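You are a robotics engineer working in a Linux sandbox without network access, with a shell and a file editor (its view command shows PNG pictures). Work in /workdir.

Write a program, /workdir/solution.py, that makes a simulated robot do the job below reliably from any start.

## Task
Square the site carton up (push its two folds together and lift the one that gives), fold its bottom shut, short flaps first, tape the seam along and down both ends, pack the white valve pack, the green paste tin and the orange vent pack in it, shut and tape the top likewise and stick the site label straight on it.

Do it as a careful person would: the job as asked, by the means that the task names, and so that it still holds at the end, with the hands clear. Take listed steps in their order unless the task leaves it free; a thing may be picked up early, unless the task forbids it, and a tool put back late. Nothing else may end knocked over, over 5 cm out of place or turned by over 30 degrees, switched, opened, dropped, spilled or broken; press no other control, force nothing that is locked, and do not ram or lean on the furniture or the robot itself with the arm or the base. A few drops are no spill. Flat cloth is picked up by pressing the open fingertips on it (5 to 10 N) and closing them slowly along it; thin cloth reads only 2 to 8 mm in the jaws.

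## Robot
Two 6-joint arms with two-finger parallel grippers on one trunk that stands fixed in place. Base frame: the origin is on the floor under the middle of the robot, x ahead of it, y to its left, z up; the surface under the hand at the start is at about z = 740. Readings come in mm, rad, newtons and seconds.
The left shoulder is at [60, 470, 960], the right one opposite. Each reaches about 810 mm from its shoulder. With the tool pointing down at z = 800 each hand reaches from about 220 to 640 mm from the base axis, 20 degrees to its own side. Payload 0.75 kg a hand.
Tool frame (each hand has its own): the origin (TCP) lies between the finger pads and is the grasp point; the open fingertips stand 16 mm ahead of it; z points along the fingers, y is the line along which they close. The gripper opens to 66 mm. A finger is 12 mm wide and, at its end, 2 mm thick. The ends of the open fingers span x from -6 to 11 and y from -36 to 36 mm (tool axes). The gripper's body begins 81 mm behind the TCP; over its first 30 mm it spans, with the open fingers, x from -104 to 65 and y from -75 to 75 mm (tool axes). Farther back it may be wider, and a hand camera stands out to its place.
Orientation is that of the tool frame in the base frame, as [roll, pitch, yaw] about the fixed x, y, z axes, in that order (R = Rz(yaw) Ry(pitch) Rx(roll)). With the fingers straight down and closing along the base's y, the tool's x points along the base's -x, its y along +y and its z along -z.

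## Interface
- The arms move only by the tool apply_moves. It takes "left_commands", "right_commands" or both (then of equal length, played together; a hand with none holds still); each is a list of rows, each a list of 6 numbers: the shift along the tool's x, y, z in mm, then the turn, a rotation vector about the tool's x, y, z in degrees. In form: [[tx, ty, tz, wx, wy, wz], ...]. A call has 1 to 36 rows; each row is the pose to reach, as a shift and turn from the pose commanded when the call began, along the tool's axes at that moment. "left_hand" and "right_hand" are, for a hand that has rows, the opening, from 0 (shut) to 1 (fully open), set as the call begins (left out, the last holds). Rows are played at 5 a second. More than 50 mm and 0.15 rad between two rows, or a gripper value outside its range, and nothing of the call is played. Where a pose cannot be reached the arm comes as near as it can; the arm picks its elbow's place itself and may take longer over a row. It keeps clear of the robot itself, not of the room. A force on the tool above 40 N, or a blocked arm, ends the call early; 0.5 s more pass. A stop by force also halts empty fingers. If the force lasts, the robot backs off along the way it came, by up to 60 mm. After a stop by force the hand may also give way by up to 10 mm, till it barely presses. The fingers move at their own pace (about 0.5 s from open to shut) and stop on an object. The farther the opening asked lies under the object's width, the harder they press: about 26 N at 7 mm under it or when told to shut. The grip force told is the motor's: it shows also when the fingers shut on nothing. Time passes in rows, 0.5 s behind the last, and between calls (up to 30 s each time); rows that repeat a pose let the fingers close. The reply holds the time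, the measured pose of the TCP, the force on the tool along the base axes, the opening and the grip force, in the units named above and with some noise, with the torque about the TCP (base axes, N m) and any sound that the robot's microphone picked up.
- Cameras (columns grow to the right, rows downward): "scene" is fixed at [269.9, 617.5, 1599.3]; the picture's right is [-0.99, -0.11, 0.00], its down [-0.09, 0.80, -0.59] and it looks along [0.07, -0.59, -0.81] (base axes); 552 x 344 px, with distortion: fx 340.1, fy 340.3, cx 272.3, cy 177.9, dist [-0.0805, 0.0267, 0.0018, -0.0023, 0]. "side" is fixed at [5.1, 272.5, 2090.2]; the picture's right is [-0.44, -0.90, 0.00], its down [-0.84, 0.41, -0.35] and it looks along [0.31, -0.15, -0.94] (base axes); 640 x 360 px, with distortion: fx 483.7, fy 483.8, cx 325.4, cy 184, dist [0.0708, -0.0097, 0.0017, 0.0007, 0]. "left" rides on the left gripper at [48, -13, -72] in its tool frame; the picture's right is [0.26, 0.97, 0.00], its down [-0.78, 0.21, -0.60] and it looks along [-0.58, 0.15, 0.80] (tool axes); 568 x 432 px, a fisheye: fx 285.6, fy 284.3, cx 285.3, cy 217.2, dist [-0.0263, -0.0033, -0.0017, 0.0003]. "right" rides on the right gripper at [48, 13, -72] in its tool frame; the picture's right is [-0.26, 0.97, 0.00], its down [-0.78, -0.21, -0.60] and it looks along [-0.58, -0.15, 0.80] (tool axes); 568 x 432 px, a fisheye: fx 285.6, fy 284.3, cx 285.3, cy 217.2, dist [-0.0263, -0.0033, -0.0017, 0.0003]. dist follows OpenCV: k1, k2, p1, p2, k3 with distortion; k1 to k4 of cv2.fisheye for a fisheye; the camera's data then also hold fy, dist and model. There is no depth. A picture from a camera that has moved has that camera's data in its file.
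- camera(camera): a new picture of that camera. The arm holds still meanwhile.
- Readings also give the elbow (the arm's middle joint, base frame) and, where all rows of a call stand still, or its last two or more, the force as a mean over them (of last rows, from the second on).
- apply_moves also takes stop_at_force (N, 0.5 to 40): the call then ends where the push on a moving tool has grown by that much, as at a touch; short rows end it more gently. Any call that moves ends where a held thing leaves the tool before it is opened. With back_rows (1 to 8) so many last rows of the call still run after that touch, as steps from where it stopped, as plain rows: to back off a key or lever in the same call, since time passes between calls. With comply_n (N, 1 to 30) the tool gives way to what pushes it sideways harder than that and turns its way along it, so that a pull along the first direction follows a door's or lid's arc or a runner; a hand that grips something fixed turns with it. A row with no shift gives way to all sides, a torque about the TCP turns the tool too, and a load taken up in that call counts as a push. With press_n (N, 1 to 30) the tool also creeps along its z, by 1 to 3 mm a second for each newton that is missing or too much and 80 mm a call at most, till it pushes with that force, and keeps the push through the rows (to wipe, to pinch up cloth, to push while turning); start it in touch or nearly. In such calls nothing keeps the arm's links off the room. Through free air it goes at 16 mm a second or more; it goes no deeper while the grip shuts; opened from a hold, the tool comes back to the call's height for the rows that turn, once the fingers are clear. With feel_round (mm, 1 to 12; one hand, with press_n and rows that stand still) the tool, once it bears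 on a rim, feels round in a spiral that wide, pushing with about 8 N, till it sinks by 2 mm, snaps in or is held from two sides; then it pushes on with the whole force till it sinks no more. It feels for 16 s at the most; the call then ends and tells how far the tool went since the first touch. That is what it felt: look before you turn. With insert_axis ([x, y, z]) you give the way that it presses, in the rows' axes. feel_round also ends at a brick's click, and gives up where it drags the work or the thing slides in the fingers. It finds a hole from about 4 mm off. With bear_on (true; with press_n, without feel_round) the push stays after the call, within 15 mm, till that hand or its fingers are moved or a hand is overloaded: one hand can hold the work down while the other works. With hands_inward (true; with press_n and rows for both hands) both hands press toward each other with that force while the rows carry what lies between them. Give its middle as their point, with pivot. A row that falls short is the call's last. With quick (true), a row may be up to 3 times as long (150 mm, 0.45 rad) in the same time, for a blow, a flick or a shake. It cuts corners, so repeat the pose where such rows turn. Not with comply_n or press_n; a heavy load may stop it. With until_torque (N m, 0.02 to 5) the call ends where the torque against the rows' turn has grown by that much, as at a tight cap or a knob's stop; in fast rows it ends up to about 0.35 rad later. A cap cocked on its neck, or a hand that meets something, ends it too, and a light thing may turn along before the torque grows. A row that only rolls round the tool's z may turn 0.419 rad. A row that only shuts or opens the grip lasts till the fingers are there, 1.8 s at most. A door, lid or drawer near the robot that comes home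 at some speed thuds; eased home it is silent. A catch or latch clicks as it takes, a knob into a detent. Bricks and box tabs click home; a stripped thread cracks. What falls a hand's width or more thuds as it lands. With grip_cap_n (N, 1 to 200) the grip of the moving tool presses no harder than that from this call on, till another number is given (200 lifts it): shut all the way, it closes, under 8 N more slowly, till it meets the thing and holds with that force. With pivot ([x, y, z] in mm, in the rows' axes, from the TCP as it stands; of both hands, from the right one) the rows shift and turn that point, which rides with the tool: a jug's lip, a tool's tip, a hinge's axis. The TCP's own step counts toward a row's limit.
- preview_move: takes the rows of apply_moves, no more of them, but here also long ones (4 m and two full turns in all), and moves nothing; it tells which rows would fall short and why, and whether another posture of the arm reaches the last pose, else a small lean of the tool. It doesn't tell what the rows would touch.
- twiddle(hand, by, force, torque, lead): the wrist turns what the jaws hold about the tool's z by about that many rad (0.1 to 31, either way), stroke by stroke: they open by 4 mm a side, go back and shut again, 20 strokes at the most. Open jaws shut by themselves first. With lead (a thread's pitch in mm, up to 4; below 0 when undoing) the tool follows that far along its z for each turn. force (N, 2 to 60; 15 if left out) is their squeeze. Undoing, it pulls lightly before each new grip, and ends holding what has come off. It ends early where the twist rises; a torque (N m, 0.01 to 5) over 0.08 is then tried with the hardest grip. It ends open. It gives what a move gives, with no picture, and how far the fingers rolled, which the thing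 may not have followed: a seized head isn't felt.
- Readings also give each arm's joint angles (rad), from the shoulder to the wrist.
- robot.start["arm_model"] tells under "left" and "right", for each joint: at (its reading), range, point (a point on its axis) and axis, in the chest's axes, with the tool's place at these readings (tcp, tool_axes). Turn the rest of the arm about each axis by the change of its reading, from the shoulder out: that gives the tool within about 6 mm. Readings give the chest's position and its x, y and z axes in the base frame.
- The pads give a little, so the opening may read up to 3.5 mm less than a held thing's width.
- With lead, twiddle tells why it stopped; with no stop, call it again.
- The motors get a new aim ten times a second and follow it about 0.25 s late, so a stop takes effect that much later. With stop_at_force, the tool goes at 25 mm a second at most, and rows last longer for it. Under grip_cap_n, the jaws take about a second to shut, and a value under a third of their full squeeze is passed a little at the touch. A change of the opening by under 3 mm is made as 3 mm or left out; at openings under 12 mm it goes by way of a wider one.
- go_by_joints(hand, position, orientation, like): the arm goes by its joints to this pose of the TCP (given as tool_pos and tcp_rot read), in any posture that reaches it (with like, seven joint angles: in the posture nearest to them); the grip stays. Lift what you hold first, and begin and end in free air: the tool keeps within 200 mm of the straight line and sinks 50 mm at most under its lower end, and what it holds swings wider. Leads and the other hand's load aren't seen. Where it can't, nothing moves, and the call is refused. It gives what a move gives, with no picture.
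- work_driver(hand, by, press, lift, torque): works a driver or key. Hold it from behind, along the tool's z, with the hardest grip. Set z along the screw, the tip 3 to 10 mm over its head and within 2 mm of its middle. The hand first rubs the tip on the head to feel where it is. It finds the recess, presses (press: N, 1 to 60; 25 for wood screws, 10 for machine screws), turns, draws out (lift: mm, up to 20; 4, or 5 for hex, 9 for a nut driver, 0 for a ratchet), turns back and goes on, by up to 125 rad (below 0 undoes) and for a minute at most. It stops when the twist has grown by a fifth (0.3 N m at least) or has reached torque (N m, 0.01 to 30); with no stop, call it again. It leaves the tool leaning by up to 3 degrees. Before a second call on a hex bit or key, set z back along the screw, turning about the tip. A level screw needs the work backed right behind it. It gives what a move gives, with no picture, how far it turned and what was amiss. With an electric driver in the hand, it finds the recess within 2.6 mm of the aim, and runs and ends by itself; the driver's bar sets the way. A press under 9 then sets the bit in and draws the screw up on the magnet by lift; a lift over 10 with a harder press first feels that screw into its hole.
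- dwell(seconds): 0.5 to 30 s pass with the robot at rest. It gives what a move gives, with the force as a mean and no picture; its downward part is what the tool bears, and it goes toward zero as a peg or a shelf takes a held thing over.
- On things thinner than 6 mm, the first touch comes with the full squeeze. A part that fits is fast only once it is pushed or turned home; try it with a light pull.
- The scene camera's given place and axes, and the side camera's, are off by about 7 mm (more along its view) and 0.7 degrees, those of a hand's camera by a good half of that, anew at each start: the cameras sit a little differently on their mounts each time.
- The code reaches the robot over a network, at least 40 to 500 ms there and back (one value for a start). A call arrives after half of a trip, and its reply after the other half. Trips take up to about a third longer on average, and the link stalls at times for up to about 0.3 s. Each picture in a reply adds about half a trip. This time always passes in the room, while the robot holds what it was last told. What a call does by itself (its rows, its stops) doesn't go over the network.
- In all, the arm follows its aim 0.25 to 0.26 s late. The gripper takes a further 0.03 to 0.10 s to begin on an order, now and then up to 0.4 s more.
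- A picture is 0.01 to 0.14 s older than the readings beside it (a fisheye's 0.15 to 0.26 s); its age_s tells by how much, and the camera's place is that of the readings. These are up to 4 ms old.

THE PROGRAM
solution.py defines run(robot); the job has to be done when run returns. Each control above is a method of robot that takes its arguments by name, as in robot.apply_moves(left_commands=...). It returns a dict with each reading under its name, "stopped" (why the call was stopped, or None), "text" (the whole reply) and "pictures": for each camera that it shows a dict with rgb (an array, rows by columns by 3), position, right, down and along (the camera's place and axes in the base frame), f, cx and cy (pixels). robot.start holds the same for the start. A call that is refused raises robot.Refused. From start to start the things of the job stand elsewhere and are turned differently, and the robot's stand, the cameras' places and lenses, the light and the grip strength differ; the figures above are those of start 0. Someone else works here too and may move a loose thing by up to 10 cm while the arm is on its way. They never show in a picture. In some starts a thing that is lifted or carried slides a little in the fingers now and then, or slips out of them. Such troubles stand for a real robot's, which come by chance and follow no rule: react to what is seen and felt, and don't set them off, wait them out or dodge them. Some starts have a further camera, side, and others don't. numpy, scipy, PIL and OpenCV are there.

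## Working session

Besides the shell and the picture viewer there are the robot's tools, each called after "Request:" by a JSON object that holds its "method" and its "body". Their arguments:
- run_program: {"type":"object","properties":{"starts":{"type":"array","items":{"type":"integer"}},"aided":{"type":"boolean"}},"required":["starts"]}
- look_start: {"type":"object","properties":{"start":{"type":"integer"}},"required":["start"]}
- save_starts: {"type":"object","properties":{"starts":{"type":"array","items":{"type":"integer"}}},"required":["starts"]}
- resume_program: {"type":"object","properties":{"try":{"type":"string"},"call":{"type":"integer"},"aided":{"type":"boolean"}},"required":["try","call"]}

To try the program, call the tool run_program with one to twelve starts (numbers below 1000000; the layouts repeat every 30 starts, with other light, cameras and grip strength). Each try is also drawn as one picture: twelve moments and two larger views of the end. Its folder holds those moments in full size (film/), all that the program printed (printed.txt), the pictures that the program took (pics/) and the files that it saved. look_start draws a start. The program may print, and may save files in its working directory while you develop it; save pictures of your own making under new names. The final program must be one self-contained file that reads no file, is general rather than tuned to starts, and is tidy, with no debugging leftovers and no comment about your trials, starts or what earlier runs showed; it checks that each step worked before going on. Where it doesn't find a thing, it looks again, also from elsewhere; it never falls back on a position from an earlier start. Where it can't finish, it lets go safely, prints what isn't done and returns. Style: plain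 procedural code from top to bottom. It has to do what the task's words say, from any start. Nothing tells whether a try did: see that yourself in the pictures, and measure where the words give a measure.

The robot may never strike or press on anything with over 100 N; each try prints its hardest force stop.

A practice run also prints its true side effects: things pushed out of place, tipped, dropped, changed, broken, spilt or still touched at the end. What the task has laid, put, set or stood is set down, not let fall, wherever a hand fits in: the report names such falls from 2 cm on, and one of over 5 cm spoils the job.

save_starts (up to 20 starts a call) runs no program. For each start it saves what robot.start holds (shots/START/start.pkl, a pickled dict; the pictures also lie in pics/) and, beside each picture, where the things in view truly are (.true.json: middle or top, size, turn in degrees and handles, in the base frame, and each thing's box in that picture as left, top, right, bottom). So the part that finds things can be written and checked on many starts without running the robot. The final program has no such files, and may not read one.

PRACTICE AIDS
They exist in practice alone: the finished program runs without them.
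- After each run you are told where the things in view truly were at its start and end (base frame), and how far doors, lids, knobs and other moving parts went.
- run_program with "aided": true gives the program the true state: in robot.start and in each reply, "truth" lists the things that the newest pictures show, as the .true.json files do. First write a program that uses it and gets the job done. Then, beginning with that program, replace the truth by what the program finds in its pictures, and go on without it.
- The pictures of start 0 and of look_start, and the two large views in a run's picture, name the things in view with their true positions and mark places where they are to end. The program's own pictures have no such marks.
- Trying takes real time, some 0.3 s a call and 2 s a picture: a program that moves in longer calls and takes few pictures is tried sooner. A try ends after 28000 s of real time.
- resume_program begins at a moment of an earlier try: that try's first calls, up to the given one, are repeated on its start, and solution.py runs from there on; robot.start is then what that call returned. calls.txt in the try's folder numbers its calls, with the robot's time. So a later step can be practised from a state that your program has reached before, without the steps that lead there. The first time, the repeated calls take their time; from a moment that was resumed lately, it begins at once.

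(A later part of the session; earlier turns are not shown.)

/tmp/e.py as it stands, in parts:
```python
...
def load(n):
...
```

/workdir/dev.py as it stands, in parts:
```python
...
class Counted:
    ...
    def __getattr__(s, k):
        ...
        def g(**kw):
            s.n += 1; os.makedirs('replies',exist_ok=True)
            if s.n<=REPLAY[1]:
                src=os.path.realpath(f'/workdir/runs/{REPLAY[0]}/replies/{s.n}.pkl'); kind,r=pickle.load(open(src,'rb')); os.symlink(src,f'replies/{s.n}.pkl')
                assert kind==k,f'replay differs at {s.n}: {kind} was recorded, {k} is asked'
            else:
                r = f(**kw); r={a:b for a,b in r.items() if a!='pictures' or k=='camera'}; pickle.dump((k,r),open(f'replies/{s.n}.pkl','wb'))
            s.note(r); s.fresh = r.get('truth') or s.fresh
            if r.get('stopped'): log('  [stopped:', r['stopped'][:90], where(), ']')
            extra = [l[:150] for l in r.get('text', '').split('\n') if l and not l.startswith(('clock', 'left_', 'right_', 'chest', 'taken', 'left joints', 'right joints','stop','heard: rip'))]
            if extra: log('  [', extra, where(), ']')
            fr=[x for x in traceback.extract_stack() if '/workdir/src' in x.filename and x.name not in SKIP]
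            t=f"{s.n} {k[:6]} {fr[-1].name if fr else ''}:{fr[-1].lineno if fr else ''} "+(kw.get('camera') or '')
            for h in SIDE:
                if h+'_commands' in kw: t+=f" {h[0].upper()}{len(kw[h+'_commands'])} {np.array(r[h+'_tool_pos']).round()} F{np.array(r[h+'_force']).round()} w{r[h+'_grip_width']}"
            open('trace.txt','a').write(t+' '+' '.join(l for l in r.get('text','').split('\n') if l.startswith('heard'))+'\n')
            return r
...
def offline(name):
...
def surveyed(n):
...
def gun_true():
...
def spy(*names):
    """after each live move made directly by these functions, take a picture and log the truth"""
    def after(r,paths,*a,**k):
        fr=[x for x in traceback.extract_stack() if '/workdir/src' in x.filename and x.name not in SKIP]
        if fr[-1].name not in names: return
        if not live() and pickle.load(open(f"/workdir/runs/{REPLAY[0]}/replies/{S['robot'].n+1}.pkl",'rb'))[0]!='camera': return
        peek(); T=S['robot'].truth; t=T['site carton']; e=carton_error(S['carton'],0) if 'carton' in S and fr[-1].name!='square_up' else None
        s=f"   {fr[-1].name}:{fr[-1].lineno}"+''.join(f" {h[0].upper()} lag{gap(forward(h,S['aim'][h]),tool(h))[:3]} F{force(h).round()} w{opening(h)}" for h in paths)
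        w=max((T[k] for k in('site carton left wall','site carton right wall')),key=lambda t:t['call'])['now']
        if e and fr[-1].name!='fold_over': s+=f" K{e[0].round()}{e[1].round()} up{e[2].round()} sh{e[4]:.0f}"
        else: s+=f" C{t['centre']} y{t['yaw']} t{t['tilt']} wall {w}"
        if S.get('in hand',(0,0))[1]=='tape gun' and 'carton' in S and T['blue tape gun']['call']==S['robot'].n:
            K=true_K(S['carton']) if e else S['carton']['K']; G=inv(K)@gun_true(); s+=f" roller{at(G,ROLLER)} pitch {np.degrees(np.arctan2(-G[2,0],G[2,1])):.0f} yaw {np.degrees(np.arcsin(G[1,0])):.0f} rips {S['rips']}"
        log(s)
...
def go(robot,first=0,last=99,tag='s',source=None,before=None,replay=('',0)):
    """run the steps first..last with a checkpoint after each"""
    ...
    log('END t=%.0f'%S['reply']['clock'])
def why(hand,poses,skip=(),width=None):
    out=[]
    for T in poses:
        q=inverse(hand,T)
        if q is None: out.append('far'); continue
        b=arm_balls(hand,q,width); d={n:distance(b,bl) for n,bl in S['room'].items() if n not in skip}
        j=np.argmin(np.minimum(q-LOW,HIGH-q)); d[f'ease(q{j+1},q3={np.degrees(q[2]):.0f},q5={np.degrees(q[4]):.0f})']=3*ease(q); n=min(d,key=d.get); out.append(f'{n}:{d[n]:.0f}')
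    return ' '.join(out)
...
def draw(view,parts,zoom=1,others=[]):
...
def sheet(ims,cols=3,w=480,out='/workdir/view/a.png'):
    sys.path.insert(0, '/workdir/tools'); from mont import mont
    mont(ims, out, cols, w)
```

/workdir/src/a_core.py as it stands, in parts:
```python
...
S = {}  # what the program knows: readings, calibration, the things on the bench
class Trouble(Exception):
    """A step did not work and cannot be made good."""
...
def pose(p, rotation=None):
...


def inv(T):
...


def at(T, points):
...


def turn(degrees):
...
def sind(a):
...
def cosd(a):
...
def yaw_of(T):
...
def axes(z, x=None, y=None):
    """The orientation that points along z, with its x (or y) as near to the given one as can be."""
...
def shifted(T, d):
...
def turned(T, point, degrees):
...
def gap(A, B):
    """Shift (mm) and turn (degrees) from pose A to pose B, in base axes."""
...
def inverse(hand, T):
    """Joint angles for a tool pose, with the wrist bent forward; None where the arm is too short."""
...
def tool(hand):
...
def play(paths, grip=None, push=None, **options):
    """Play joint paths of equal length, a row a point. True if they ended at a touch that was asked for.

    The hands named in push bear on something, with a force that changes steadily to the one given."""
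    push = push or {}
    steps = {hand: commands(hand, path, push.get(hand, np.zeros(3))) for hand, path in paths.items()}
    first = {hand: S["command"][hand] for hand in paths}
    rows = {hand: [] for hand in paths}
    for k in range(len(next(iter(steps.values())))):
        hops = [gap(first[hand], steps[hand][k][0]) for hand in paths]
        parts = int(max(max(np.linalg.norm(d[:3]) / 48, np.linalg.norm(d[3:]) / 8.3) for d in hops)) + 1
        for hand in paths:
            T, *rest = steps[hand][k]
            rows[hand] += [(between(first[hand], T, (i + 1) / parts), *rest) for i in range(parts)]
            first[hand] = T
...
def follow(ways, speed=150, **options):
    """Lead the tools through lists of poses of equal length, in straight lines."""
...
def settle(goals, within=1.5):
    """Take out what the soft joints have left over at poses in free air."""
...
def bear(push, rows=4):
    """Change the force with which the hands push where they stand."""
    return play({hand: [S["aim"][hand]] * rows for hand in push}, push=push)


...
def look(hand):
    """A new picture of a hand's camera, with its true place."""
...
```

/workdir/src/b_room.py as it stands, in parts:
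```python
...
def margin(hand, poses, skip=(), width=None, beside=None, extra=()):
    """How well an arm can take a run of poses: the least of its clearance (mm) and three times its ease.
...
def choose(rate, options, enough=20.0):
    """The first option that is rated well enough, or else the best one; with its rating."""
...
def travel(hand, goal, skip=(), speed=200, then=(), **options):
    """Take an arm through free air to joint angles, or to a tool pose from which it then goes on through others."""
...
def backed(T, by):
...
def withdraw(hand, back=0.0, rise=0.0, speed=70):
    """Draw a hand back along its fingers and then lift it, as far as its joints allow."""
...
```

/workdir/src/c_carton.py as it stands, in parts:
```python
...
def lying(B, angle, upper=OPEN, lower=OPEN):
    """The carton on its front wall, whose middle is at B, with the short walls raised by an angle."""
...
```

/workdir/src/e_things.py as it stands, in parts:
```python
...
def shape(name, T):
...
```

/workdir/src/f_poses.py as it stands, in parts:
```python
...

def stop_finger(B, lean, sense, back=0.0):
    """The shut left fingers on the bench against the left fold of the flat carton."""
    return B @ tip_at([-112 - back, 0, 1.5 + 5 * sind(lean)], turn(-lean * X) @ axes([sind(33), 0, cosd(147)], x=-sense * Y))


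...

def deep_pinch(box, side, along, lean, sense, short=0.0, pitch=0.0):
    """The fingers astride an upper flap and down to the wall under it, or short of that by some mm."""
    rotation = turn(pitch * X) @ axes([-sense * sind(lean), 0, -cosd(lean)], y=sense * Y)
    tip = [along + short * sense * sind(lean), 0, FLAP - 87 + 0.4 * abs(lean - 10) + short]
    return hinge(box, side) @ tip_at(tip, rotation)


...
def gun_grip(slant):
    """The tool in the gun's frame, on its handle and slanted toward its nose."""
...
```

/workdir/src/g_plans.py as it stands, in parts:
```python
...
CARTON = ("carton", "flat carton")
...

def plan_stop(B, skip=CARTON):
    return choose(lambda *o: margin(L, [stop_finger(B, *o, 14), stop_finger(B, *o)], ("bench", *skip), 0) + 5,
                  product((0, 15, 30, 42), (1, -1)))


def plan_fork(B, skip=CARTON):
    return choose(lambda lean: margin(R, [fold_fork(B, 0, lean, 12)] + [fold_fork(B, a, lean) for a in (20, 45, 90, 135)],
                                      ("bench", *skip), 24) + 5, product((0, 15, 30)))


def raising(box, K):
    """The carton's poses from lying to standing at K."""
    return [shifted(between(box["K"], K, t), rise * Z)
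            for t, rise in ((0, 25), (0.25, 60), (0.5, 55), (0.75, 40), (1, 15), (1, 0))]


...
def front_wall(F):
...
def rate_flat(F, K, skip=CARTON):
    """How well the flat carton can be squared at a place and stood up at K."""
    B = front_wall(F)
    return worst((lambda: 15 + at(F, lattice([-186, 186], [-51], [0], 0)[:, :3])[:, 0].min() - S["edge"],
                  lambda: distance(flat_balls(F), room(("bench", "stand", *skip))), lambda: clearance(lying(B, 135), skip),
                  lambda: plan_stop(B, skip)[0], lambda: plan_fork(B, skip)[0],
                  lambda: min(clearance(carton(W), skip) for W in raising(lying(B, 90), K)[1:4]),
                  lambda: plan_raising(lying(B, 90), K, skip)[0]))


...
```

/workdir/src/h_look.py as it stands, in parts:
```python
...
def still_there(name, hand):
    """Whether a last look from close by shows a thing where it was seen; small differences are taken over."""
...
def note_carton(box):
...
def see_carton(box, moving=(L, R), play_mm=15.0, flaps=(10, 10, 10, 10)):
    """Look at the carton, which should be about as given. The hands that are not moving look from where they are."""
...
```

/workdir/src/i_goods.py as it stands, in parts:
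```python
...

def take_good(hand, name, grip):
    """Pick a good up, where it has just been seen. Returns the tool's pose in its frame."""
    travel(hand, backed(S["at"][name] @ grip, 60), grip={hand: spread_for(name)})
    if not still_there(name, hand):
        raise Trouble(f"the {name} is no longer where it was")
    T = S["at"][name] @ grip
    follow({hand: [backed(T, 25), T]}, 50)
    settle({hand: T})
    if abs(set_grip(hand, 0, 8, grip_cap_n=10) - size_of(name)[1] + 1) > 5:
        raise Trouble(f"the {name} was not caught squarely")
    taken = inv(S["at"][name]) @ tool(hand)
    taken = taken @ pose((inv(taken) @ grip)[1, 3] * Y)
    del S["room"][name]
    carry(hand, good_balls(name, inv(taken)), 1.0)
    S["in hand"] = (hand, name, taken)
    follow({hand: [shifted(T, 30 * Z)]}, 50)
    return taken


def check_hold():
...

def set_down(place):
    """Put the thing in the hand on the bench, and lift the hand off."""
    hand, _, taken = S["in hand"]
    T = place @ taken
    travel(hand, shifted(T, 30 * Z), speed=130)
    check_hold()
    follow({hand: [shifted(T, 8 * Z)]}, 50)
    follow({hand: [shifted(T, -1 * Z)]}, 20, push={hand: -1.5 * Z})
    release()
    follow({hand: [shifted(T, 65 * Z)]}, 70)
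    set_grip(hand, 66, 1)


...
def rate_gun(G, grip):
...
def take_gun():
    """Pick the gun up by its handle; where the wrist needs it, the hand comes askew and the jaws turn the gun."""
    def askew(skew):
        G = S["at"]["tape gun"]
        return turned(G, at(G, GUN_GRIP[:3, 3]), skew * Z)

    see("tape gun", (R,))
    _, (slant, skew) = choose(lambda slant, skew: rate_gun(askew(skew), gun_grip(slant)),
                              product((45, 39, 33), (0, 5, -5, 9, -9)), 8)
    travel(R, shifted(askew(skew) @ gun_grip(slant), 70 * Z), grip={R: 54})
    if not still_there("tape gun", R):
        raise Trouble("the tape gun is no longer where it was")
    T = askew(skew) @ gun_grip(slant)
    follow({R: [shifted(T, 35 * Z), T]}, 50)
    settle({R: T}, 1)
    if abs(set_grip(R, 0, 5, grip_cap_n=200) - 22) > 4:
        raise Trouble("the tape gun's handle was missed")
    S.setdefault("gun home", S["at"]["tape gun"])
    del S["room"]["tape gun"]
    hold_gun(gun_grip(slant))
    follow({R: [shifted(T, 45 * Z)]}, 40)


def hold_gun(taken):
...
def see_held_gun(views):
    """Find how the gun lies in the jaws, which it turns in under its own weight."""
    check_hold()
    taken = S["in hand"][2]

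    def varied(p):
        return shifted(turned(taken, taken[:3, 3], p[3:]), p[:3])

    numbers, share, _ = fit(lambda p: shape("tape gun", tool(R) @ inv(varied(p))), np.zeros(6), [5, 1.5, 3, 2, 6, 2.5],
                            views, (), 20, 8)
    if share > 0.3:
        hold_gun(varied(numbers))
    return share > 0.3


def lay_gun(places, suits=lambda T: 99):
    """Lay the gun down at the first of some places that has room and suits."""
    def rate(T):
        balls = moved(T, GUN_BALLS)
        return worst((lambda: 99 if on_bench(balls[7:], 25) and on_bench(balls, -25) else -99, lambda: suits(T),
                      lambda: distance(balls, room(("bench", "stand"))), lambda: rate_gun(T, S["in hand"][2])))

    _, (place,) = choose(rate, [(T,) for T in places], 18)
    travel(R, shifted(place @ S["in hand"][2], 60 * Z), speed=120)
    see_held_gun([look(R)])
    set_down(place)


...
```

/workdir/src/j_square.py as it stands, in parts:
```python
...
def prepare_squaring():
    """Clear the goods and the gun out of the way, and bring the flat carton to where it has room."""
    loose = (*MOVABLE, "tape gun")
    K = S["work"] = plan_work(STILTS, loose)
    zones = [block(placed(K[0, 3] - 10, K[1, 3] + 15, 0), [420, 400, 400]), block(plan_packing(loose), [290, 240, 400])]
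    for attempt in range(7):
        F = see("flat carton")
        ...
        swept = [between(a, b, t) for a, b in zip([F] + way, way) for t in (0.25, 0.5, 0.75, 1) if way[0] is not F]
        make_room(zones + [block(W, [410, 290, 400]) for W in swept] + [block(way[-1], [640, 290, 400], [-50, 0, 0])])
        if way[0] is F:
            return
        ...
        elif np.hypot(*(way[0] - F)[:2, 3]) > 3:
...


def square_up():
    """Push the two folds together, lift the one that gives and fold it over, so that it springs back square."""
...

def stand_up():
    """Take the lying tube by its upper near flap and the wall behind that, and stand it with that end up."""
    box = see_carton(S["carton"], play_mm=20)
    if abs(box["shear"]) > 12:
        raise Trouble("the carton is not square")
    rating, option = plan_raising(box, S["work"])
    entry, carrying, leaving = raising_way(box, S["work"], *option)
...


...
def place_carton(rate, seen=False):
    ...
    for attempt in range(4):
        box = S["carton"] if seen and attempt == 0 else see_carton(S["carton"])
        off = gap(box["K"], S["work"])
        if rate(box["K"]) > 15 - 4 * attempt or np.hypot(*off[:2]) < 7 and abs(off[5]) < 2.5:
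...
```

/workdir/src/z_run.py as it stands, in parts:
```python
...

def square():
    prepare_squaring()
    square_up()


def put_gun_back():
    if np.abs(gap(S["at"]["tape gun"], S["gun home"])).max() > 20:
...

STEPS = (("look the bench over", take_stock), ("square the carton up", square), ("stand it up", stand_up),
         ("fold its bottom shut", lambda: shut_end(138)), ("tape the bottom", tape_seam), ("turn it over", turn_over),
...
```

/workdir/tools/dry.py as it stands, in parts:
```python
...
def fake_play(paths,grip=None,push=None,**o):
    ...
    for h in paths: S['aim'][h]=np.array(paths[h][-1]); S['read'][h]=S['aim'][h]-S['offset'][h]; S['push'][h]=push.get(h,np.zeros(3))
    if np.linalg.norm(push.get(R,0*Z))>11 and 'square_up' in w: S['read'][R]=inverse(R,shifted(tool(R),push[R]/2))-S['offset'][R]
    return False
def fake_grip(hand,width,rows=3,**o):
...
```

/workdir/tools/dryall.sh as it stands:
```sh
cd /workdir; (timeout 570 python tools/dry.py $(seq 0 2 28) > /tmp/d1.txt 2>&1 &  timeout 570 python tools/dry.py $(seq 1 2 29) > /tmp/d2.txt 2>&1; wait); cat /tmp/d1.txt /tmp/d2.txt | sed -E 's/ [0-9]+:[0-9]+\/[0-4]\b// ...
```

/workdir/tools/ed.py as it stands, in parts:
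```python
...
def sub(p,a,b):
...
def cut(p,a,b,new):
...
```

```bash
cd /workdir && cat tools/ed.py
python - <<'E'
import sys; sys.path.insert(0,'/workdir/tools')
from ed import *
cut('src/f_poses.py','def stop_finger','def deep_pinch','''def at_fold(point, tilt, lean, sense, y):
    """Fingers tilted toward +x and leaning toward +y, with the lower corner of a tip's edge at y leading, at a point."""
    rotation = turn(np.sign(tilt) * min(lean, 7) * Z) @ turn(-lean * X) @ axes([sind(tilt), 0, -cosd(tilt)], x=-sense * Y)
    corners = [rotation @ [x, y * np.sign(rotation[0, 1] * tilt), 16] for x in (-3, 9)]
    return pose(point - min(corners, key=lambda corner: corner[2]), rotation)


def stop_finger(B, lean, sense, back=0.0):
    """The shut left fingers on the bench, against the carton's left fold."""
    return B @ at_fold([-110 - back, 0, 2.8 * cosd(lean)], 35, lean, sense, 2.5)


def fold_line(angle):
    return np.array([110 + 150 * cosd(angle), 0, BOARD + 150 * sind(angle)])


def fold_push(B, angle, lean, back=0.0, rise=0.0):
    """The right fingers, 24 mm apart, with the lower tip on the line of the right fold."""
    return B @ at_fold(fold_line(angle) + [back, 0, rise], -min(25 + angle / 3, 45), lean, 1, -12)


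def fold_fork(B, angle, lean, back=0.0):
    """The right fingers, 24 mm apart, astride the raised right fold."""
    tilt = min(50, 90 - angle / 2)
    depth = 24 * sind(tilt) - BOARD
    under = (BOARD - depth * cosd(angle)) / sind(max(angle, 90 - tilt))
    return backed(B @ at_fold(fold_line(angle) + [under, 0, -depth], -tilt, lean, 1, -12), back)


''')
cut('src/g_plans.py','def plan_fork','def raising(','''def plan_fork(B, skip=CARTON):
    return choose(lambda lean: margin(R, [fold_push(B, 2, lean, 12)] + [fold_fork(B, a, lean) for a in (25, 50, 90, 135)],
                                      ("bench", *skip), 24) + 5, product((0, 15, 30)))


''')
cut('src/j_square.py','def square_up','def stand_up','''def open_fold(rise):
    """Push the flat carton's folds together and lift the right one. True if it gave."""
    B = front_wall(S["at"]["flat carton"])
    stop, (lean,) = plan_stop(B)[1], plan_fork(B)[1]
    travel(L, shifted(stop_finger(B, *stop, 14), 90 * Z), grip={L: 0})
    travel(R, shifted(fold_push(B, 2, lean, 14), 90 * Z), grip={R: 24})
    if not still_there("flat carton", R):
        raise Trouble("the flat carton is no longer where it was")
    B = front_wall(S["at"]["flat carton"])
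    floor = {L: stop_finger(B, *stop, 12), R: fold_push(B, 2, lean, 34, 1.1 - fold_line(2)[2])}
    follow({hand: [shifted(T, 8 * Z)] for hand, T in floor.items()}, 70)
    follow({hand: [shifted(T, -3 * Z)] for hand, T in floor.items()}, 15, push={hand: -1.5 * Z for hand in SIDE})
    low = {hand: np.clip((tool(hand) - T)[2, 3], -4, 4) for hand, T in floor.items()}
    print("floor", low)

    def right(angle, back=0.0):
        return fold_push(B, angle, lean, back, rise + low[R])

    def squeeze(newtons):
        return {L: newtons * B[:3, 0] - 1.5 * Z, R: -newtons * B[:3, 0]}

    follow({R: [shifted(floor[R], 12 * Z), right(2, 7)]}, 40)
    settle({R: right(2, 7)}, 0.6)
    follow({L: [shifted(stop_finger(B, *stop), low[L] * Z)], R: [right(2)]}, 15, push=squeeze(1))
    bear(squeeze(6))
    follow({R: [right(11)]}, 25, push=squeeze(6))
    bear(squeeze(23), 10)
    follow({R: [right(20), right(35)]}, 30, push=squeeze(9))
    spans = [np.linalg.norm(at(tool(R), TIP) - at(tool(L), TIP)), np.linalg.norm(at(right(35), TIP) - at(stop_finger(B, *stop), TIP))]
    print("spans", *spans)
    if spans[0] > spans[1] + 8:
        follow({R: [right(20), right(2)]}, 30, push=squeeze(5))
        bear(squeeze(0))
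        follow({L: [floor[L], shifted(floor[L], 60 * Z)], R: [right(2, 12), shifted(right(2, 12), 60 * Z)]}, 60)
        return False
    del S["at"]["flat carton"], S["room"]["flat carton"]
    follow({R: [right(a) for a in (45, 57, 69, 80)]}, 45, push=squeeze(3))
    follow({R: [right(a) for a in (67, 54, 41, 28)]}, 45, push=squeeze(0))
    follow({L: [floor[L], shifted(floor[L], 60 * Z)], R: [right(28, 20), backed(right(28, 20), 50)]}, 60)
    note_carton(lying(B, 28))
    return True


def fold_over():
    """Take the raised fold between the right fingers and bring it so far over that the tube springs back square."""
    box = S["carton"]
    start = box["shear"] + 90
    B = box["K"] @ inv(lying(np.eye(4), start)["K"])
    stop, (lean,) = plan_stop(B)[1], plan_fork(B)[1]
    travel(L, shifted(stop_finger(B, *stop, 25), 30 * Z), grip={L: 0})
    follow({L: [shifted(stop_finger(B, *stop, 12), 3 * Z), shifted(stop_finger(B, *stop, 1), 1.5 * Z)]}, 40)
    travel(R, fold_fork(B, start, lean, 60), grip={R: 24})
    follow({R: [fold_fork(B, start, lean, 12)]}, 40)
    way = np.linspace(start, max(start, 80), 7)
    follow({R: [fold_fork(B, a, lean, b) for a, b in zip(way, (8, 5, 2, 0, 0, 0, 0))]}, 40, push={R: -2 * B[:3, 0] - 2 * Z})
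    bear({R: -5 * Z - B[:3, 0]})
    follow({L: [shifted(stop_finger(B, *stop, 14), 8 * Z), shifted(stop_finger(B, *stop, 50), 110 * Z)]}, 80)
    travel(L, PARKED, grip={L: 66})
    follow({R: [fold_fork(B, a, lean) for a in np.linspace(way[-1], 135, 8)[1:]]}, 40, push={R: -5 * Z})
    follow({R: [fold_fork(B, a, lean) for a in np.linspace(135, 88, 7)[1:]]}, 40, push={R: -2 * Z})
    withdraw(R, 30, 40, 50)
    note_carton(lying(B, 90))


def square_up():
    """Open the flat carton into a tube, and fold that over till it stays square."""
    if "flat carton" in S["at"]:
        for rise in (0.3, 1.8, -1.2, 0.3, 3.0):
            if open_fold(rise):
                break
            see("flat carton")
        else:
            raise Trouble("neither fold of the flat carton gave")
    for _ in range(4):
        if see_carton(S["carton"], play_mm=20)["shear"] > -7:
            return
        fold_over()
    raise Trouble("the carton does not stay square")


''')
sub('src/j_square.py','''    box = see_carton(S["carton"], play_mm=20)
    if abs(box["shear"]) > 12:
        raise Trouble("the carton is not square")
''','''    box = S["carton"]
''')
sub('src/z_run.py','''def square():
    prepare_squaring()
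    square_up()


''','')
sub('src/z_run.py','("square the carton up", square), ("stand it up", stand_up),','("make room", prepare_squaring),\n         ("square the carton up", square_up), ("stand it up", stand_up),')
E
cat > /tmp/q.py <<'E'
import sys; sys.path.insert(0,'/workdir')
from dev import *
B=np.eye(4)
for lean in (0,15,30):
  for sense in (1,-1):
    T=stop_finger(B,lean,sense); print('L',lean,sense,T[:3,2].round(2),[at(T,[x,y,16]).round(1).tolist() for x in(-3,9) for y in(-2.5,2.5)])
  T=fold_push(B,2,lean); print('R',lean,T[:3,2].round(2),[at(T,[x,y,16]).round(1).tolist() for x in(-3,9) for y in(-12,12)])
for a in (15,29,45,60,80,90,110,135):
    T=fold_fork(B,a,0); print(a,[ (at(T,[3,y,16])-fold_line(a)).round(1).tolist() for y in(-12,12)])
E
python /tmp/q.py
```

```text
import os; os.chdir('/workdir')
def sub(p,a,b):
    p='src/'+p+'.py' if '.' not in p else p; s=open(p).read(); assert a in s,(p,a); open(p,'w').write(s.replace(a,b))
def cut(p,a,b,new):
    p='src/'+p+'.py' if '.' not in p else p; s=open(p).read(); i=s.index(a); j=s.index(b,i) if b else len(s); open(p,'w').write(s[:i]+new+s[j:])
L 0 1 [ 0.6  0.  -0.8] [[-110.0, 0.0, 2.8], [-114.1, 0.0, -0.1], [-110.0, -12.0, 2.8], [-114.1, -12.0, -0.1]]
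L 0 -1 [ 0.6  0.  -0.8] [[-114.1, 0.0, -0.1], [-110.0, 0.0, 2.8], [-114.1, 12.0, -0.1], [-110.0, 12.0, 2.8]]
R 0 [-0.4  0.  -0.9] [[259.9, 0.0, 8.7], [238.3, 0.0, 19.1], [259.9, -12.0, 8.7], [238.3, -12.0, 19.1]]
L 15 1 [ 0.6 -0.1 -0.8] [[-110.0, 0.0, 2.7], [-114.0, -1.2, -0.1], [-108.6, -11.5, 5.8], [-112.6, -12.7, 3.0]]
L 15 -1 [ 0.6 -0.1 -0.8] [[-112.6, -12.7, 3.0], [-108.6, -11.5, 5.8], [-114.0, -1.2, -0.1], [-110.0, 0.0, 2.7]]
R 15 [-0.5 -0.2 -0.9] [[259.9, 0.0, 8.7], [238.8, 5.3, 18.8], [258.5, -11.5, 11.8], [237.4, -6.2, 21.9]]
L 30 1 [ 0.6 -0.3 -0.7] [[-110.0, 0.0, 2.4], [-113.9, -1.9, -0.1], [-108.7, -10.3, 8.4], [-112.6, -12.2, 5.9]]
L 30 -1 [ 0.6 -0.3 -0.7] [[-112.6, -12.2, 5.9], [-108.7, -10.3, 8.4], [-113.9, -1.9, -0.1], [-110.0, 0.0, 2.4]]
R 30 [-0.5 -0.4 -0.8] [[259.9, 0.0, 8.7], [239.1, 7.8, 17.7], [258.6, -10.3, 14.7], [237.8, -2.5, 23.7]]
15 [[-16.9, -6.0, -14.9], [-32.3, -6.0, 3.5]]
29 [[-14.8, -6.0, -14.9], [-30.2, -6.0, 3.5]]
45 [[-9.9, -6.0, -14.9], [-25.4, -6.0, 3.5]]
60 [[-4.6, -6.0, -14.9], [-20.0, -6.0, 3.5]]
80 [[0.9, -6.0, -14.9], [-14.5, -6.0, 3.5]]
90 [[3.5, -6.0, -13.5], [-13.5, -6.0, 3.5]]
110 [[7.5, -6.0, -10.3], [-12.2, -6.0, 3.5]]
135 [[10.6, -6.0, -5.7], [-11.5, -6.0, 3.5]]
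```

```bash
cd /workdir && python - <<'E'
import sys; sys.path.insert(0,'/workdir/tools')
from ed import *
sub('src/f_poses.py','turn(np.sign(tilt) * min(lean, 7) * Z)','turn(-np.sign(tilt) * np.clip(lean, -7, 7) * Z)')
sub('src/f_poses.py','Fingers tilted toward +x and leaning toward +y,','Fingers that point toward +x by a tilt and toward -y by a lean,')
sub('tools/dry.py',"    if np.linalg.norm(push.get(R,0*Z))>11 and 'square_up' in w: S['read'][R]=inverse(R,shifted(tool(R),push[R]/2))-S['offset'][R]\n","")
E
cat > /tmp/q.py <<'E'
import sys; sys.path.insert(0,'/workdir')
from dev import *
for n in range(30):
    surveyed(n); S.update(pickle.load(open(f'/tmp/dry{n}_2.pkl','rb'))); K=S['carton']['K']; B=K@inv(lying(np.eye(4),90)['K'])
    print(n,B[:2,3].round(),round(yaw_of(B)),[[round(margin(L,[stop_finger(B,l,s,14),stop_finger(B,l,s)],('bench',*CARTON),0)) for s in(1,-1)] for l in(-30,-15,0,15,30)],[round(margin(R,[fold_push(B,2,l,12)]+[fold_fork(B,a,l) for a in(25,50,90,135)],('bench',*CARTON),24)) for l in(-30,-15,0,15,30)])
E
python /tmp/q.py
```

```text
0 [396. -96.] -80 [[-58, 12], [-69, -68], [21, -62], [-3, 9], [-16, 23]] [-50, 14, 14, 10, 2]
1 [ 428. -186.] -74 [[47, 28], [24, 24], [25, 44], [8, 33], [5, 9]] [8, 11, 14, 10, 1]
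2 [ 438. -190.] -64 [[35, 15], [45, 29], [30, 31], [25, 39], [14, 23]] [13, 21, 27, -56, -320]
3 [430. -22.] -89 [[-52, -58], [15, 14], [11, 15], [1, -63], [-5, 2]] [-50, 33, 52, 39, -320]
4 [ 426. -125.] -90 [[-59, -56], [13, 1], [11, 9], [1, 9], [-68, -60]] [-50, 26, 20, 15, 6]
5 [ 409. -145.] -93 [[-62, -60], [17, 12], [24, 14], [13, 19], [-320, -84]] [-50, 51, 70, 52, 30]
6 [ 388. -184.] -70 [[24, -23], [31, -8], [18, 20], [52, 50], [36, 38]] [14, 24, 26, 32, 34]
7 [ 439. -154.] -85 [[3, 4], [13, 10], [16, 37], [2, 19], [-320, -79]] [-50, 18, 15, 11, 2]
8 [ 447. -164.] -95 [[-64, -66], [43, 34], [23, 19], [-320, -320], [-320, -320]] [-50, 55, 70, 52, 30]
9 [ 433. -213.] -73 [[32, 30], [37, 37], [34, 33], [2, 16], [-70, -64]] [6, 11, 14, 11, 6]
10 [469. -76.] -90 [[-59, -57], [26, -51], [12, -60], [3, 15], [-85, -70]] [-50, 24, 19, 13, -320]
11 [ 425. -172.] -92 [[-61, -61], [26, 27], [20, 18], [-68, -59], [-320, -320]] [-50, 25, 19, 13, 4]
12 [ 471. -157.] -65 [[47, 45], [34, 34], [29, 30], [7, 43], [-1, 26]] [4, 11, 14, -320, -320]
13 [ 425. -242.] -61 [[-55, -59], [13, 10], [23, 23], [4, 17], [-11, 3]] [6, 11, 14, -66, -320]
14 [ 458. -154.] -71 [[47, 48], [18, 18], [15, 39], [-1, 36], [-7, 19]] [4, 11, 14, 11, -320]
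15 [481. -60.] -75 [[-58, 19], [-65, -67], [23, 1], [4, 17], [-4, 25]] [8, 14, 17, -320, -320]
16 [ 430. -193.] -80 [[31, 32], [21, 20], [24, 35], [7, 18], [-87, -73]] [6, 12, 14, 10, 1]
17 [ 467. -168.] -89 [[-55, -56], [35, 30], [12, 18], [-320, -320], [-320, -320]] [-50, 13, 14, 10, 1]
18 [ 442. -157.] -84 [[8, 9], [13, 11], [14, 8], [-6, -4], [-320, -80]] [-50, 13, 14, 10, 11]
19 [ 402. -159.] -69 [[33, -11], [24, 4], [14, 15], [0, 58], [-9, 43]] [16, 16, 14, 10, 2]
20 [ 394. -215.] -96 [[-53, -54], [35, 25], [13, 12], [-320, -320], [-320, -320]] [-50, 41, 65, 48, 30]
21 [ 398. -257.] -60 [[-68, -74], [9, -20], [22, 7], [-5, 20], [-3, 9]] [4, 11, 14, 13, -320]
22 [448. -28.] -85 [[-52, 2], [8, 6], [30, 4], [-3, -61], [2, 23]] [-50, 46, 33, 24, -320]
23 [ 451. -162.] -92 [[-64, -66], [37, 34], [23, 24], [-320, -320], [-320, -320]] [-50, 60, 62, 36, 20]
24 [ 420. -153.] -95 [[-72, -71], [32, 14], [26, 19], [-59, -51], [-320, -320]] [-50, 48, 77, 39, 1]
25 [ 462. -174.] -89 [[-51, -52], [35, 32], [11, 16], [-320, -320], [-320, -320]] [-50, 24, 19, 13, 5]
26 [ 407. -175.] -60 [[17, -24], [47, -11], [15, 15], [39, 42], [28, 46]] [13, 22, 27, 11, -320]
27 [ 450. -137.] -61 [[51, 21], [37, 34], [10, 11], [36, 59], [25, 46]] [25, 32, 23, -320, -320]
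28 [ 465. -137.] -78 [[19, 20], [6, 4], [17, 43], [5, 33], [-53, 2]] [11, 15, 15, 12, 5]
29 [ 420. -163.] -74 [[46, 19], [14, 15], [19, 35], [5, 42], [2, 22]] [5, 12, 14, 16, 23]
```

```bash
cd /workdir && python - <<'E'
import sys,re; sys.path.insert(0,'/workdir/tools')
from ed import *
sub('src/f_poses.py','def fold_push(B, angle, lean, back','def fold_push(B, angle, back')
sub('src/f_poses.py','-min(25 + angle / 3, 45), lean, 1, -12)','-min(25 + angle / 3, 45), 0, 1, -12)')
sub('src/f_poses.py','def fold_fork(B, angle, lean, back','def fold_fork(B, angle, back')
sub('src/f_poses.py','-tilt, lean, 1, -12)','-tilt, 0, 1, -12)')
sub('src/f_poses.py','np.clip(lean, -7, 7)','lean / 2')
cut('src/g_plans.py','def plan_stop','def raising(','''def plan_stop(B, skip=CARTON):
    return choose(lambda *o: margin(L, [stop_finger(B, *o, 14), stop_finger(B, *o)], ("bench", *skip), 0) + 9,
                  product((0, -12, 12), (1, -1)))


def rate_fork(B, skip=CARTON):
    return margin(R, [fold_push(B, 2, 34)] + [fold_fork(B, a) for a in (25, 50, 90, 135)], ("bench", *skip), 24) + 7


''')
sub('src/g_plans.py','lambda: plan_fork(B, skip)[0]','lambda: rate_fork(B, skip)')
s=open('src/j_square.py').read()
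s=s.replace('stop, (lean,) = plan_stop(B)[1], plan_fork(B)[1]','stop = plan_stop(B)[1]')
s=re.sub(r'(fold_push|fold_fork)\(B, (\w+), lean',r'\1(B, \2',s)
open('src/j_square.py','w').write(s)
E
grep -n "lean" src/j_square.py; cat tools/dryall.sh; LAST=3 python tools/dry.py 4 0 10 | cut -c1-400
cat > solution.py <<'E'
import sys; sys.path.insert(0,'/workdir')
from dev import *
def run(robot): go(robot,1,4,source='cal',before=lambda:spy('open_fold','fold_over','fold_short','fold_back_flap','fold_front_flap'))
E
sed -i "s/fr\[-1\].name!='square_up'/fr[-1].name!='open_fold'/" dev.py
```

```text
cd /workdir; (timeout 570 python tools/dry.py $(seq 0 2 28) > /tmp/d1.txt 2>&1 &  timeout 570 python tools/dry.py $(seq 1 2 29) > /tmp/d2.txt 2>&1; wait); cat /tmp/d1.txt /tmp/d2.txt | sed -E 's/ [0-9]+:[0-9]+\/[0-4]\b//g' | cut -c1-300
4 pics 16 1:78/2 2:78/0 3:24/0
     square_up/open_fold r:tape gun 4
0 pics 19 1:102/11 2:80/0 3:20/0
     square_up/open_fold r:tape gun 3
10 pics 16 1:76/1 2:82/0 3:24/0
     square_up/open_fold r:tape gun 4
```

```bash
cd /workdir && python - <<'E'
import sys,re; sys.path.insert(0,'/workdir/tools')
from ed import *
sub('src/j_square.py','[640, 290, 400], [-50, 0, 0]','[670, 290, 400], [-35, 0, 0]')
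E
LAST=3 python tools/dry.py 4 0 10 | cut -c1-400
```

```text
4 pics 16 1:79/2 2:78/0 3:24/0
0 pics 19 1:103/11 2:80/0 3:20/0
10 pics 16 1:76/1 2:82/0 3:24/0
```

Request:
{"method": "resume_program", "body": {"try": "007_start4", "call": 48, "aided": true}}

```text
start 4: the program ran to its end; ended at 255 s after 90 calls; force stops 1, the hardest at 48 N; side effects: site carton right is still touched; site carton back is still touched; picture: runs/058_start4/film.png
truly, at the start (base frame, mm): site carton middle [415.0, -75.0, 742.0], turned -90.0 degrees; white valve pack middle [558.0, 272.0, 759.0], turned -89.0 degrees; site carton inside top [370.0, -75.0, 818.0], turned -90.0 degrees; green paste tin middle [315.0, 92.0, 758.0], turned 2.0 degrees; orange vent pack middle [402.0, 265.0, 756.0], turned -163.0 degrees; site label middle [530.0, 150.0, 815.0], turned -90.0 degrees; label feeder middle [556.0, 150.0, 777.0], turned -90.0 degrees; site carton left bottom flap middle [330.0, -40.0, 748.0], turned to 0.0 degrees (shut 90.0, open 0.0); site carton front bottom flap middle [326.0, -75.0, 742.0], turned to 0.0 degrees (shut 90.0, open 0.0); site carton back bottom flap middle [326.0, -225.0, 751.0], turned to 0.0 degrees (shut 90.0, open 0.0); site carton left wall middle [415.0, -40.0, 748.0], turned to 2.0 degrees (shut 90.0, open 0.0); site carton right bottom flap middle [330.0, -260.0, 744.0], turned to -0.0 degrees (shut 90.0, open 0.0); site carton back wall middle [415.0, -225.0, 751.0], turned to 178.0 degrees (shut 90.0, open 0.0); site carton right wall middle [415.0, -260.0, 744.0], turned to 2.0 degrees (shut 90.0, open 0.0); site carton left top flap middle [500.0, -40.0, 748.0], turned to 0.0 degrees (shut 90.0,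 open 0.0); site carton front top flap middle [504.0, -75.0, 742.0], turned to 0.0 degrees (shut 90.0, open 0.0)
truly, at the end (base frame, mm): site carton middle [410.0, -213.0, 742.0], turned -82.0 degrees; white valve pack middle [558.0, 272.0, 759.0], turned -89.0 degrees; site carton inside top [366.0, -219.0, 819.0], turned -82.0 degrees; green paste tin middle [318.0, 222.0, 758.0], turned 27.0 degrees; orange vent pack middle [402.0, 265.0, 756.0], turned -163.0 degrees; site label middle [530.0, 150.0, 815.0], turned -90.0 degrees; site carton left wall middle [392.0, -90.0, 818.0], turned to 99.4 degrees (shut 90.0, open 0.0); site carton right wall middle [424.0, -311.0, 819.0], turned to 99.4 degrees (shut 90.0, open 0.0); site carton left bottom flap middle [308.0, -102.0, 817.0], turned to 0.0 degrees (shut 90.0, open 0.0); site carton back wall middle [406.0, -188.0, 894.0], turned to 80.6 degrees (shut 90.0, open 0.0); site carton left top flap middle [476.0, -78.0, 818.0], turned to 0.0 degrees (shut 90.0, open 0.0); site carton right top flap middle [508.0, -299.0, 819.0], turned to -0.0 degrees (shut 90.0, open 0.0); site carton right bottom flap middle [340.0, -323.0, 819.0], turned to -0.0 degrees (shut 90.0, open 0.0); site carton back top flap middle [494.0, -175.0, 894.0], turned to 0.0 degrees (shut 90.0, open 0.0); site carton back bottom flap middle [318.0, -201.0, 894.0], turned to 0.0 degrees (shut 90.0, open 0.0); site carton front bottom flap middle [322.0, -226.0, 742.0], turned to 0.2 degrees (shut 90.0, open 0.0)
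truly, parts that move: site carton left bottom flap turns from 90 (shut) to 0 (open) degrees: 0 at the start, 0 to 0 on the way, 0 at the end; site carton front bottom flap turns from 90 (shut) to 0 (open) degrees: 0 at the start, 0 to 0.2 on the way, 0.2 at the end; site carton back bottom flap turns from 90 (shut) to 0 (open) degrees: 0 at the start, 0 to 0 on the way, 0 at the end; site carton left wall turns from 90 (shut) to 0 (open) degrees: 2 at the start, 2 to 113.3 on the way, 99.4 at the end; site carton right bottom flap turns from 90 (shut) to 0 (open) degrees: -0 at the start, -0 to -0 on the way, -0 at the end; site carton back wall turns from 90 (shut) to 0 (open) degrees: 178 at the start, 66.7 to 178 on the way, 80.6 at the end; site carton right wall turns from 90 (shut) to 0 (open) degrees: 2 at the start, 2 to 113.3 on the way, 99.4 at the end; site carton left top flap turns from 90 (shut) to 0 (open) degrees: 0 at the start, 0 to 0 on the way, 0 at the end
```

```bash
cd /workdir && cut -c1-220 runs/058_start4/log.txt
```

```text
  48 == 1 make room t=102
  54 prepare_squaring flat carton True [ 413. -153.] -90 err [-0.7  0.4] -0.3
  60 make_room paste tin True [314.  90.] 0 err [-0.4  0.2] 1.5
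  64 take_good paste tin True [314.  90.] 0 err [-0.1 -0.6] 1.5
  76 take_gun tape gun True [ 413. -482.] 10 err [ 0.3 -2. ] -0.2
  79 take_gun tape gun True [ 415. -482.] 10 err [-1.6 -2. ] -0.1
  86 held gun False off grip [ 0.  0.  0.  0. 12.  0.] roller err [ -8.3  -2.8 -55.6]
  95 drag_flat flat carton True [ 411. -155.] -89 err [0.8 2.2] -1.4
 108 prepare_squaring flat carton True [ 429. -209.] -93 err [0.1 0.7] 0.0
 108 CHECKPOINT s4_2 058_start4 108
 108 == 2 square the carton up t=215
 112 open_fold flat carton True [ 427. -206.] -93 err [ 2.2 -2.4] -1.0
 114    open_fold:66 L lag[0. 0. 0.] F[-1.  2.  4.] w0.0 R lag[0. 0. 0.] F[-5. -0.  3.] w24.4 C[437.0, -130.0, 742.0] y-93.0 t0 wall 2.0
 116    open_fold:67 L lag[ 0.6 -1.   2.5] F[-9. 10. 10.] w0.0 R lag[-0.4 -0.1  2. ] F[ 1. -1.  8.] w24.1 C[437.0, -130.0, 742.0] y-93.0 t0 wall 2.0
 116 floor {'left': np.float64(-0.46406674661784564), 'right': np.float64(-0.9669473483884303)}
 118    open_fold:77 R lag[0. 0. 0.] F[ 1. -1.  3.] w24.4 C[437.0, -130.0, 742.0] y-93.0 t0 wall 2.0
 120    open_fold:78 R lag[0. 0. 0.] F[-6.  0.  2.] w24.4 C[437.0, -130.0, 742.0] y-93.0 t0 wall 2.0
 122    open_fold:78 R lag[0. 0. 0.] F[ 5. -1. -3.] w24.4 C[437.0, -130.0, 742.0] y-93.0 t0 wall 2.0
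 124    open_fold:78 R lag[0. 0. 0.] F[ 7. -0. -5.] w24.4 C[437.0, -130.0, 742.0] y-93.0 t0 wall 2.0
 126    open_fold:79 L lag[-1.4 -1.5  0.2] F[-9.  9.  4.] w0.0 R lag[ 0.6 -0.3  0.6] F[-0. -1.  1.] w24.4 C[437.0, -129.0, 742.0] y-93.0 t0 wall 2.0
 128    open_fold:80 L lag[-1.3 -1.9  0.3] F[-8. 14.  5.] w0.0 R lag[0.4 0.5 0.8] F[ 0. -6.  1.] w25.5 C[437.0, -129.0, 742.0] y-93.0 t0 wall 2.0
 130    open_fold:81 R lag[-0.4 -0.5 -0.4] F[ 5. -5. -5.] w25.5 C[437.0, -129.0, 748.0] y-94.0 t3 wall 2.0
 132    open_fold:82 L lag[-3.2 -3.1  0.4] F[-6. 28.  6.] w0.0 R lag[-1.5  2.1  2.2] F[  3. -20.  -2.] w27.8 C[435.0, -129.0, 742.0] y-93.0 t0 wall 11.2
 134    open_fold:83 R lag[ 6.1 -5.9  6.6] F[ -1. -12.   3.] w25.9 C[429.0, -139.0, 742.0] y-90.0 t0 wall 37.7
 134 spans 343.2 348.4
 136    open_fold:92 R lag[ 7.  -8.4  7.2] F[-4. -9.  1.] w25.5 C[423.0, -221.0, 756.0] y-80.0 t0 wall 113.3
 137   [stopped: stopped in row 12 (right hand): the force on the tool passed its limit at 48 N (the readin square_up/open_fold ]
 137 FAILED Trouble('stopped in row 12 (right hand): the force on the tool passed its limit at 48 N (the readings are from after the stop); the commanded pose is now the measured one') play:280 < follow:320 < open_fold:9
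```

```bash
cd /workdir && python - <<'E'
import sys,re; sys.path.insert(0,'/workdir/tools')
from ed import *
sub('src/a_core.py','''    push = push or {}
    steps =''','''    push = push or {}
    paths = {**{hand: [S["aim"][hand]] * len(next(iter(paths.values()))) for hand in push}, **paths}
    steps =''')
sub('src/a_core.py','''    return play({hand: [S["aim"][hand]] * rows for hand in push}, push=push)''','''    return play({hand: [S["aim"][hand]] * rows for hand in push}, push=push)''')
E
cat > /tmp/q.py <<'E'
import sys; sys.path.insert(0,'/workdir')
from dev import *
offline('s4_2')
def replay_view(tr,n):
    rep=lambda k:pickle.load(open(f'/workdir/runs/{tr}/replies/{k}.pkl','rb'))[1]
    r=S['robot']; S['robot']=type('R',(),dict(dwell=lambda s,**k:rep(n-1),camera=lambda s,**k:rep(n)))()
    v=look(list(rep(n)['pictures'])[0]); S['robot']=r
    for t in rep(n).get('truth') or []: r.truth[t['name']]=t
    return v
v=replay_view('058_start4',86)
S['in hand']=(R,'tape gun',gun_grip(33)); G=gun_true(); print(gap(gun_grip(33),inv(G)@tool(R)))
ims=[draw(v,shape('tape gun',G),1.5)]
for s in (33,42,50,58):
    t=gun_grip(s)
    f=lambda p:shifted(turned(t,t[:3,3],p[3:]),p[:3])
    p,share,sd=fit(lambda p: shape("tape gun", tool(R) @ inv(f(p))), np.zeros(6), [5, 1.5, 3, 2, 6, 2.5],[v], ('tape gun',), 20, 8)
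    print(s,p,share,sd,at(G,ROLLER)-at(tool(R)@inv(f(p)),ROLLER))
ims.append(draw(v,shape('tape gun',tool(R)@inv(f(p))),1.5))
sheet(ims,2,700)
E
python /tmp/q.py
```

```text
[  1.5   1.   -3.3   0.2 -17.3   0.3]
33 [-0.9 -0.1  0.7  0.1 -3.1  0.7] 0.25806451612903225 [3.  1.  2.5 1.8 4.6 1.7] [ -8.8  -0.5 -44.1]
42 [-1.4 -0.2  0.3 -0.  -6.4 -0.4] 0.6666666666666666 [2.  0.9 2.4 1.6 2.2 1.2] [-3.4 -4.1 -2. ]
50 [-1.9 -0.2 -0.4 -0.3  0.4 -0.8] 0.717948717948718 [1.8 0.9 2.4 1.6 2.1 1.1] [-3.  -5.5  1.8]
58 [-2.  -0.2 -1.1 -0.4  7.4 -1. ] 0.675 [1.8 0.9 2.4 1.6 2.  1. ] [-2.4 -6.1  4.6]
```

View /workdir/view/a.png

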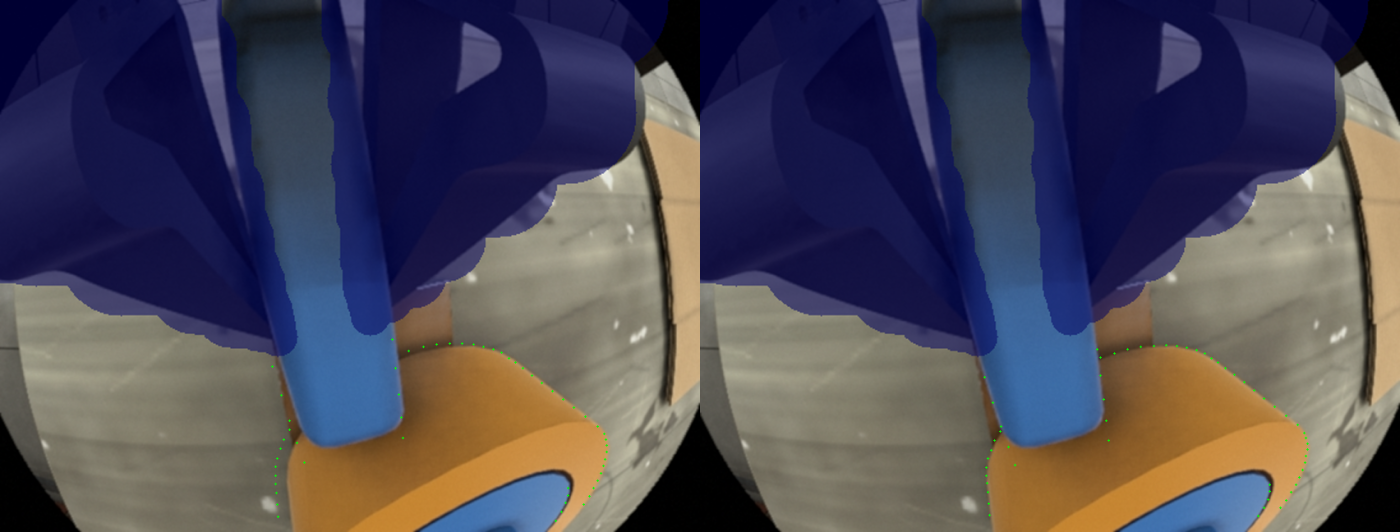

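```bash
cd /workdir && python - <<'E'
import sys,re; sys.path.insert(0,'/workdir/tools')
from ed import *
sub('src/i_goods.py','''def set_down(place):
    """Put the thing in the hand on the bench, and lift the hand off."""
    hand, _, taken = S["in hand"]
    T = place @ taken
    travel(hand, shifted(T, 30 * Z), speed=130)
    check_hold()
''','''def set_down(place):
    """Lower the thing in the hand onto the bench, and lift the hand off."""
    hand, _, taken = S["in hand"]
    T = place @ taken
    check_hold()
''')
sub('src/i_goods.py','''                take_good(hand, name, grip)
                set_down(place)''','''                travel(hand, shifted(place @ take_good(hand, name, grip), 30 * Z), speed=130)
                set_down(place)''')
sub('src/i_goods.py','''    hold_gun(gun_grip(slant))
    follow({R: [shifted(T, 45 * Z)]}, 40)
''','''    S["gun slant"] = slant
    hold_gun(gun_grip(51))
    follow({R: [shifted(T, 70 * Z)]}, 40)
''')
cut('src/i_goods.py','    taken = S["in hand"][2]\n\n    def varied','def lay_gun','''    taken = S["in hand"][2]

    def varied(p):
        return shifted(turned(taken, taken[:3, 3], p[3:]), p[:3])

    tries = [fit(lambda p: shape("tape gun", tool(R) @ inv(varied(p))), [along, 0, 0, 0, droop, 0], [5, 1.5, 3, 2, 6, 2.5],
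                 views, (), 20, 8) for along, droop in ((0, 0), (0, 8), (0, -8), (-12, -8), (12, 0))]
    numbers, share, _ = max(tries, key=lambda t: t[1] - 0.002 * np.linalg.norm(t[0]))
    if share > 0.4:
        hold_gun(varied(numbers))
    return share > 0.4


''')
sub('src/i_goods.py','lambda: rate_gun(T, S["in hand"][2])))','lambda: rate_gun(T, gun_grip(S["gun slant"]))))')
sub('src/i_goods.py','''    travel(R, shifted(place @ S["in hand"][2], 60 * Z), speed=120)
    see_held_gun([look(R)])
''','''    travel(R, shifted(place @ gun_grip(S["gun slant"]), 70 * Z), speed=120)
    see_held_gun([look(R)])
    S["in hand"] = (R, "tape gun", pose(S["in hand"][2][:3, 3], gun_grip(S["gun slant"])[:3, :3]))
''')
sub('dev.py',"def why(",'''def replay_view(tr,n):
    rep=lambda k:pickle.load(open(f'/workdir/runs/{tr}/replies/{k}.pkl','rb'))[1]
    r=S['robot']; S['robot']=type('R',(),dict(dwell=lambda s,**k:rep(n-1),camera=lambda s,**k:rep(n)))()
    v=look(list(rep(n)['pictures'])[0]); S['robot']=r
    for t in rep(n).get('truth') or []: r.truth[t['name']]=dict(t,call=n)
    return v
def why(''')
sub('solution.py',"go(robot,1,4,source='cal',","go(robot,2,4,")
E
```

```text
(no output)
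```

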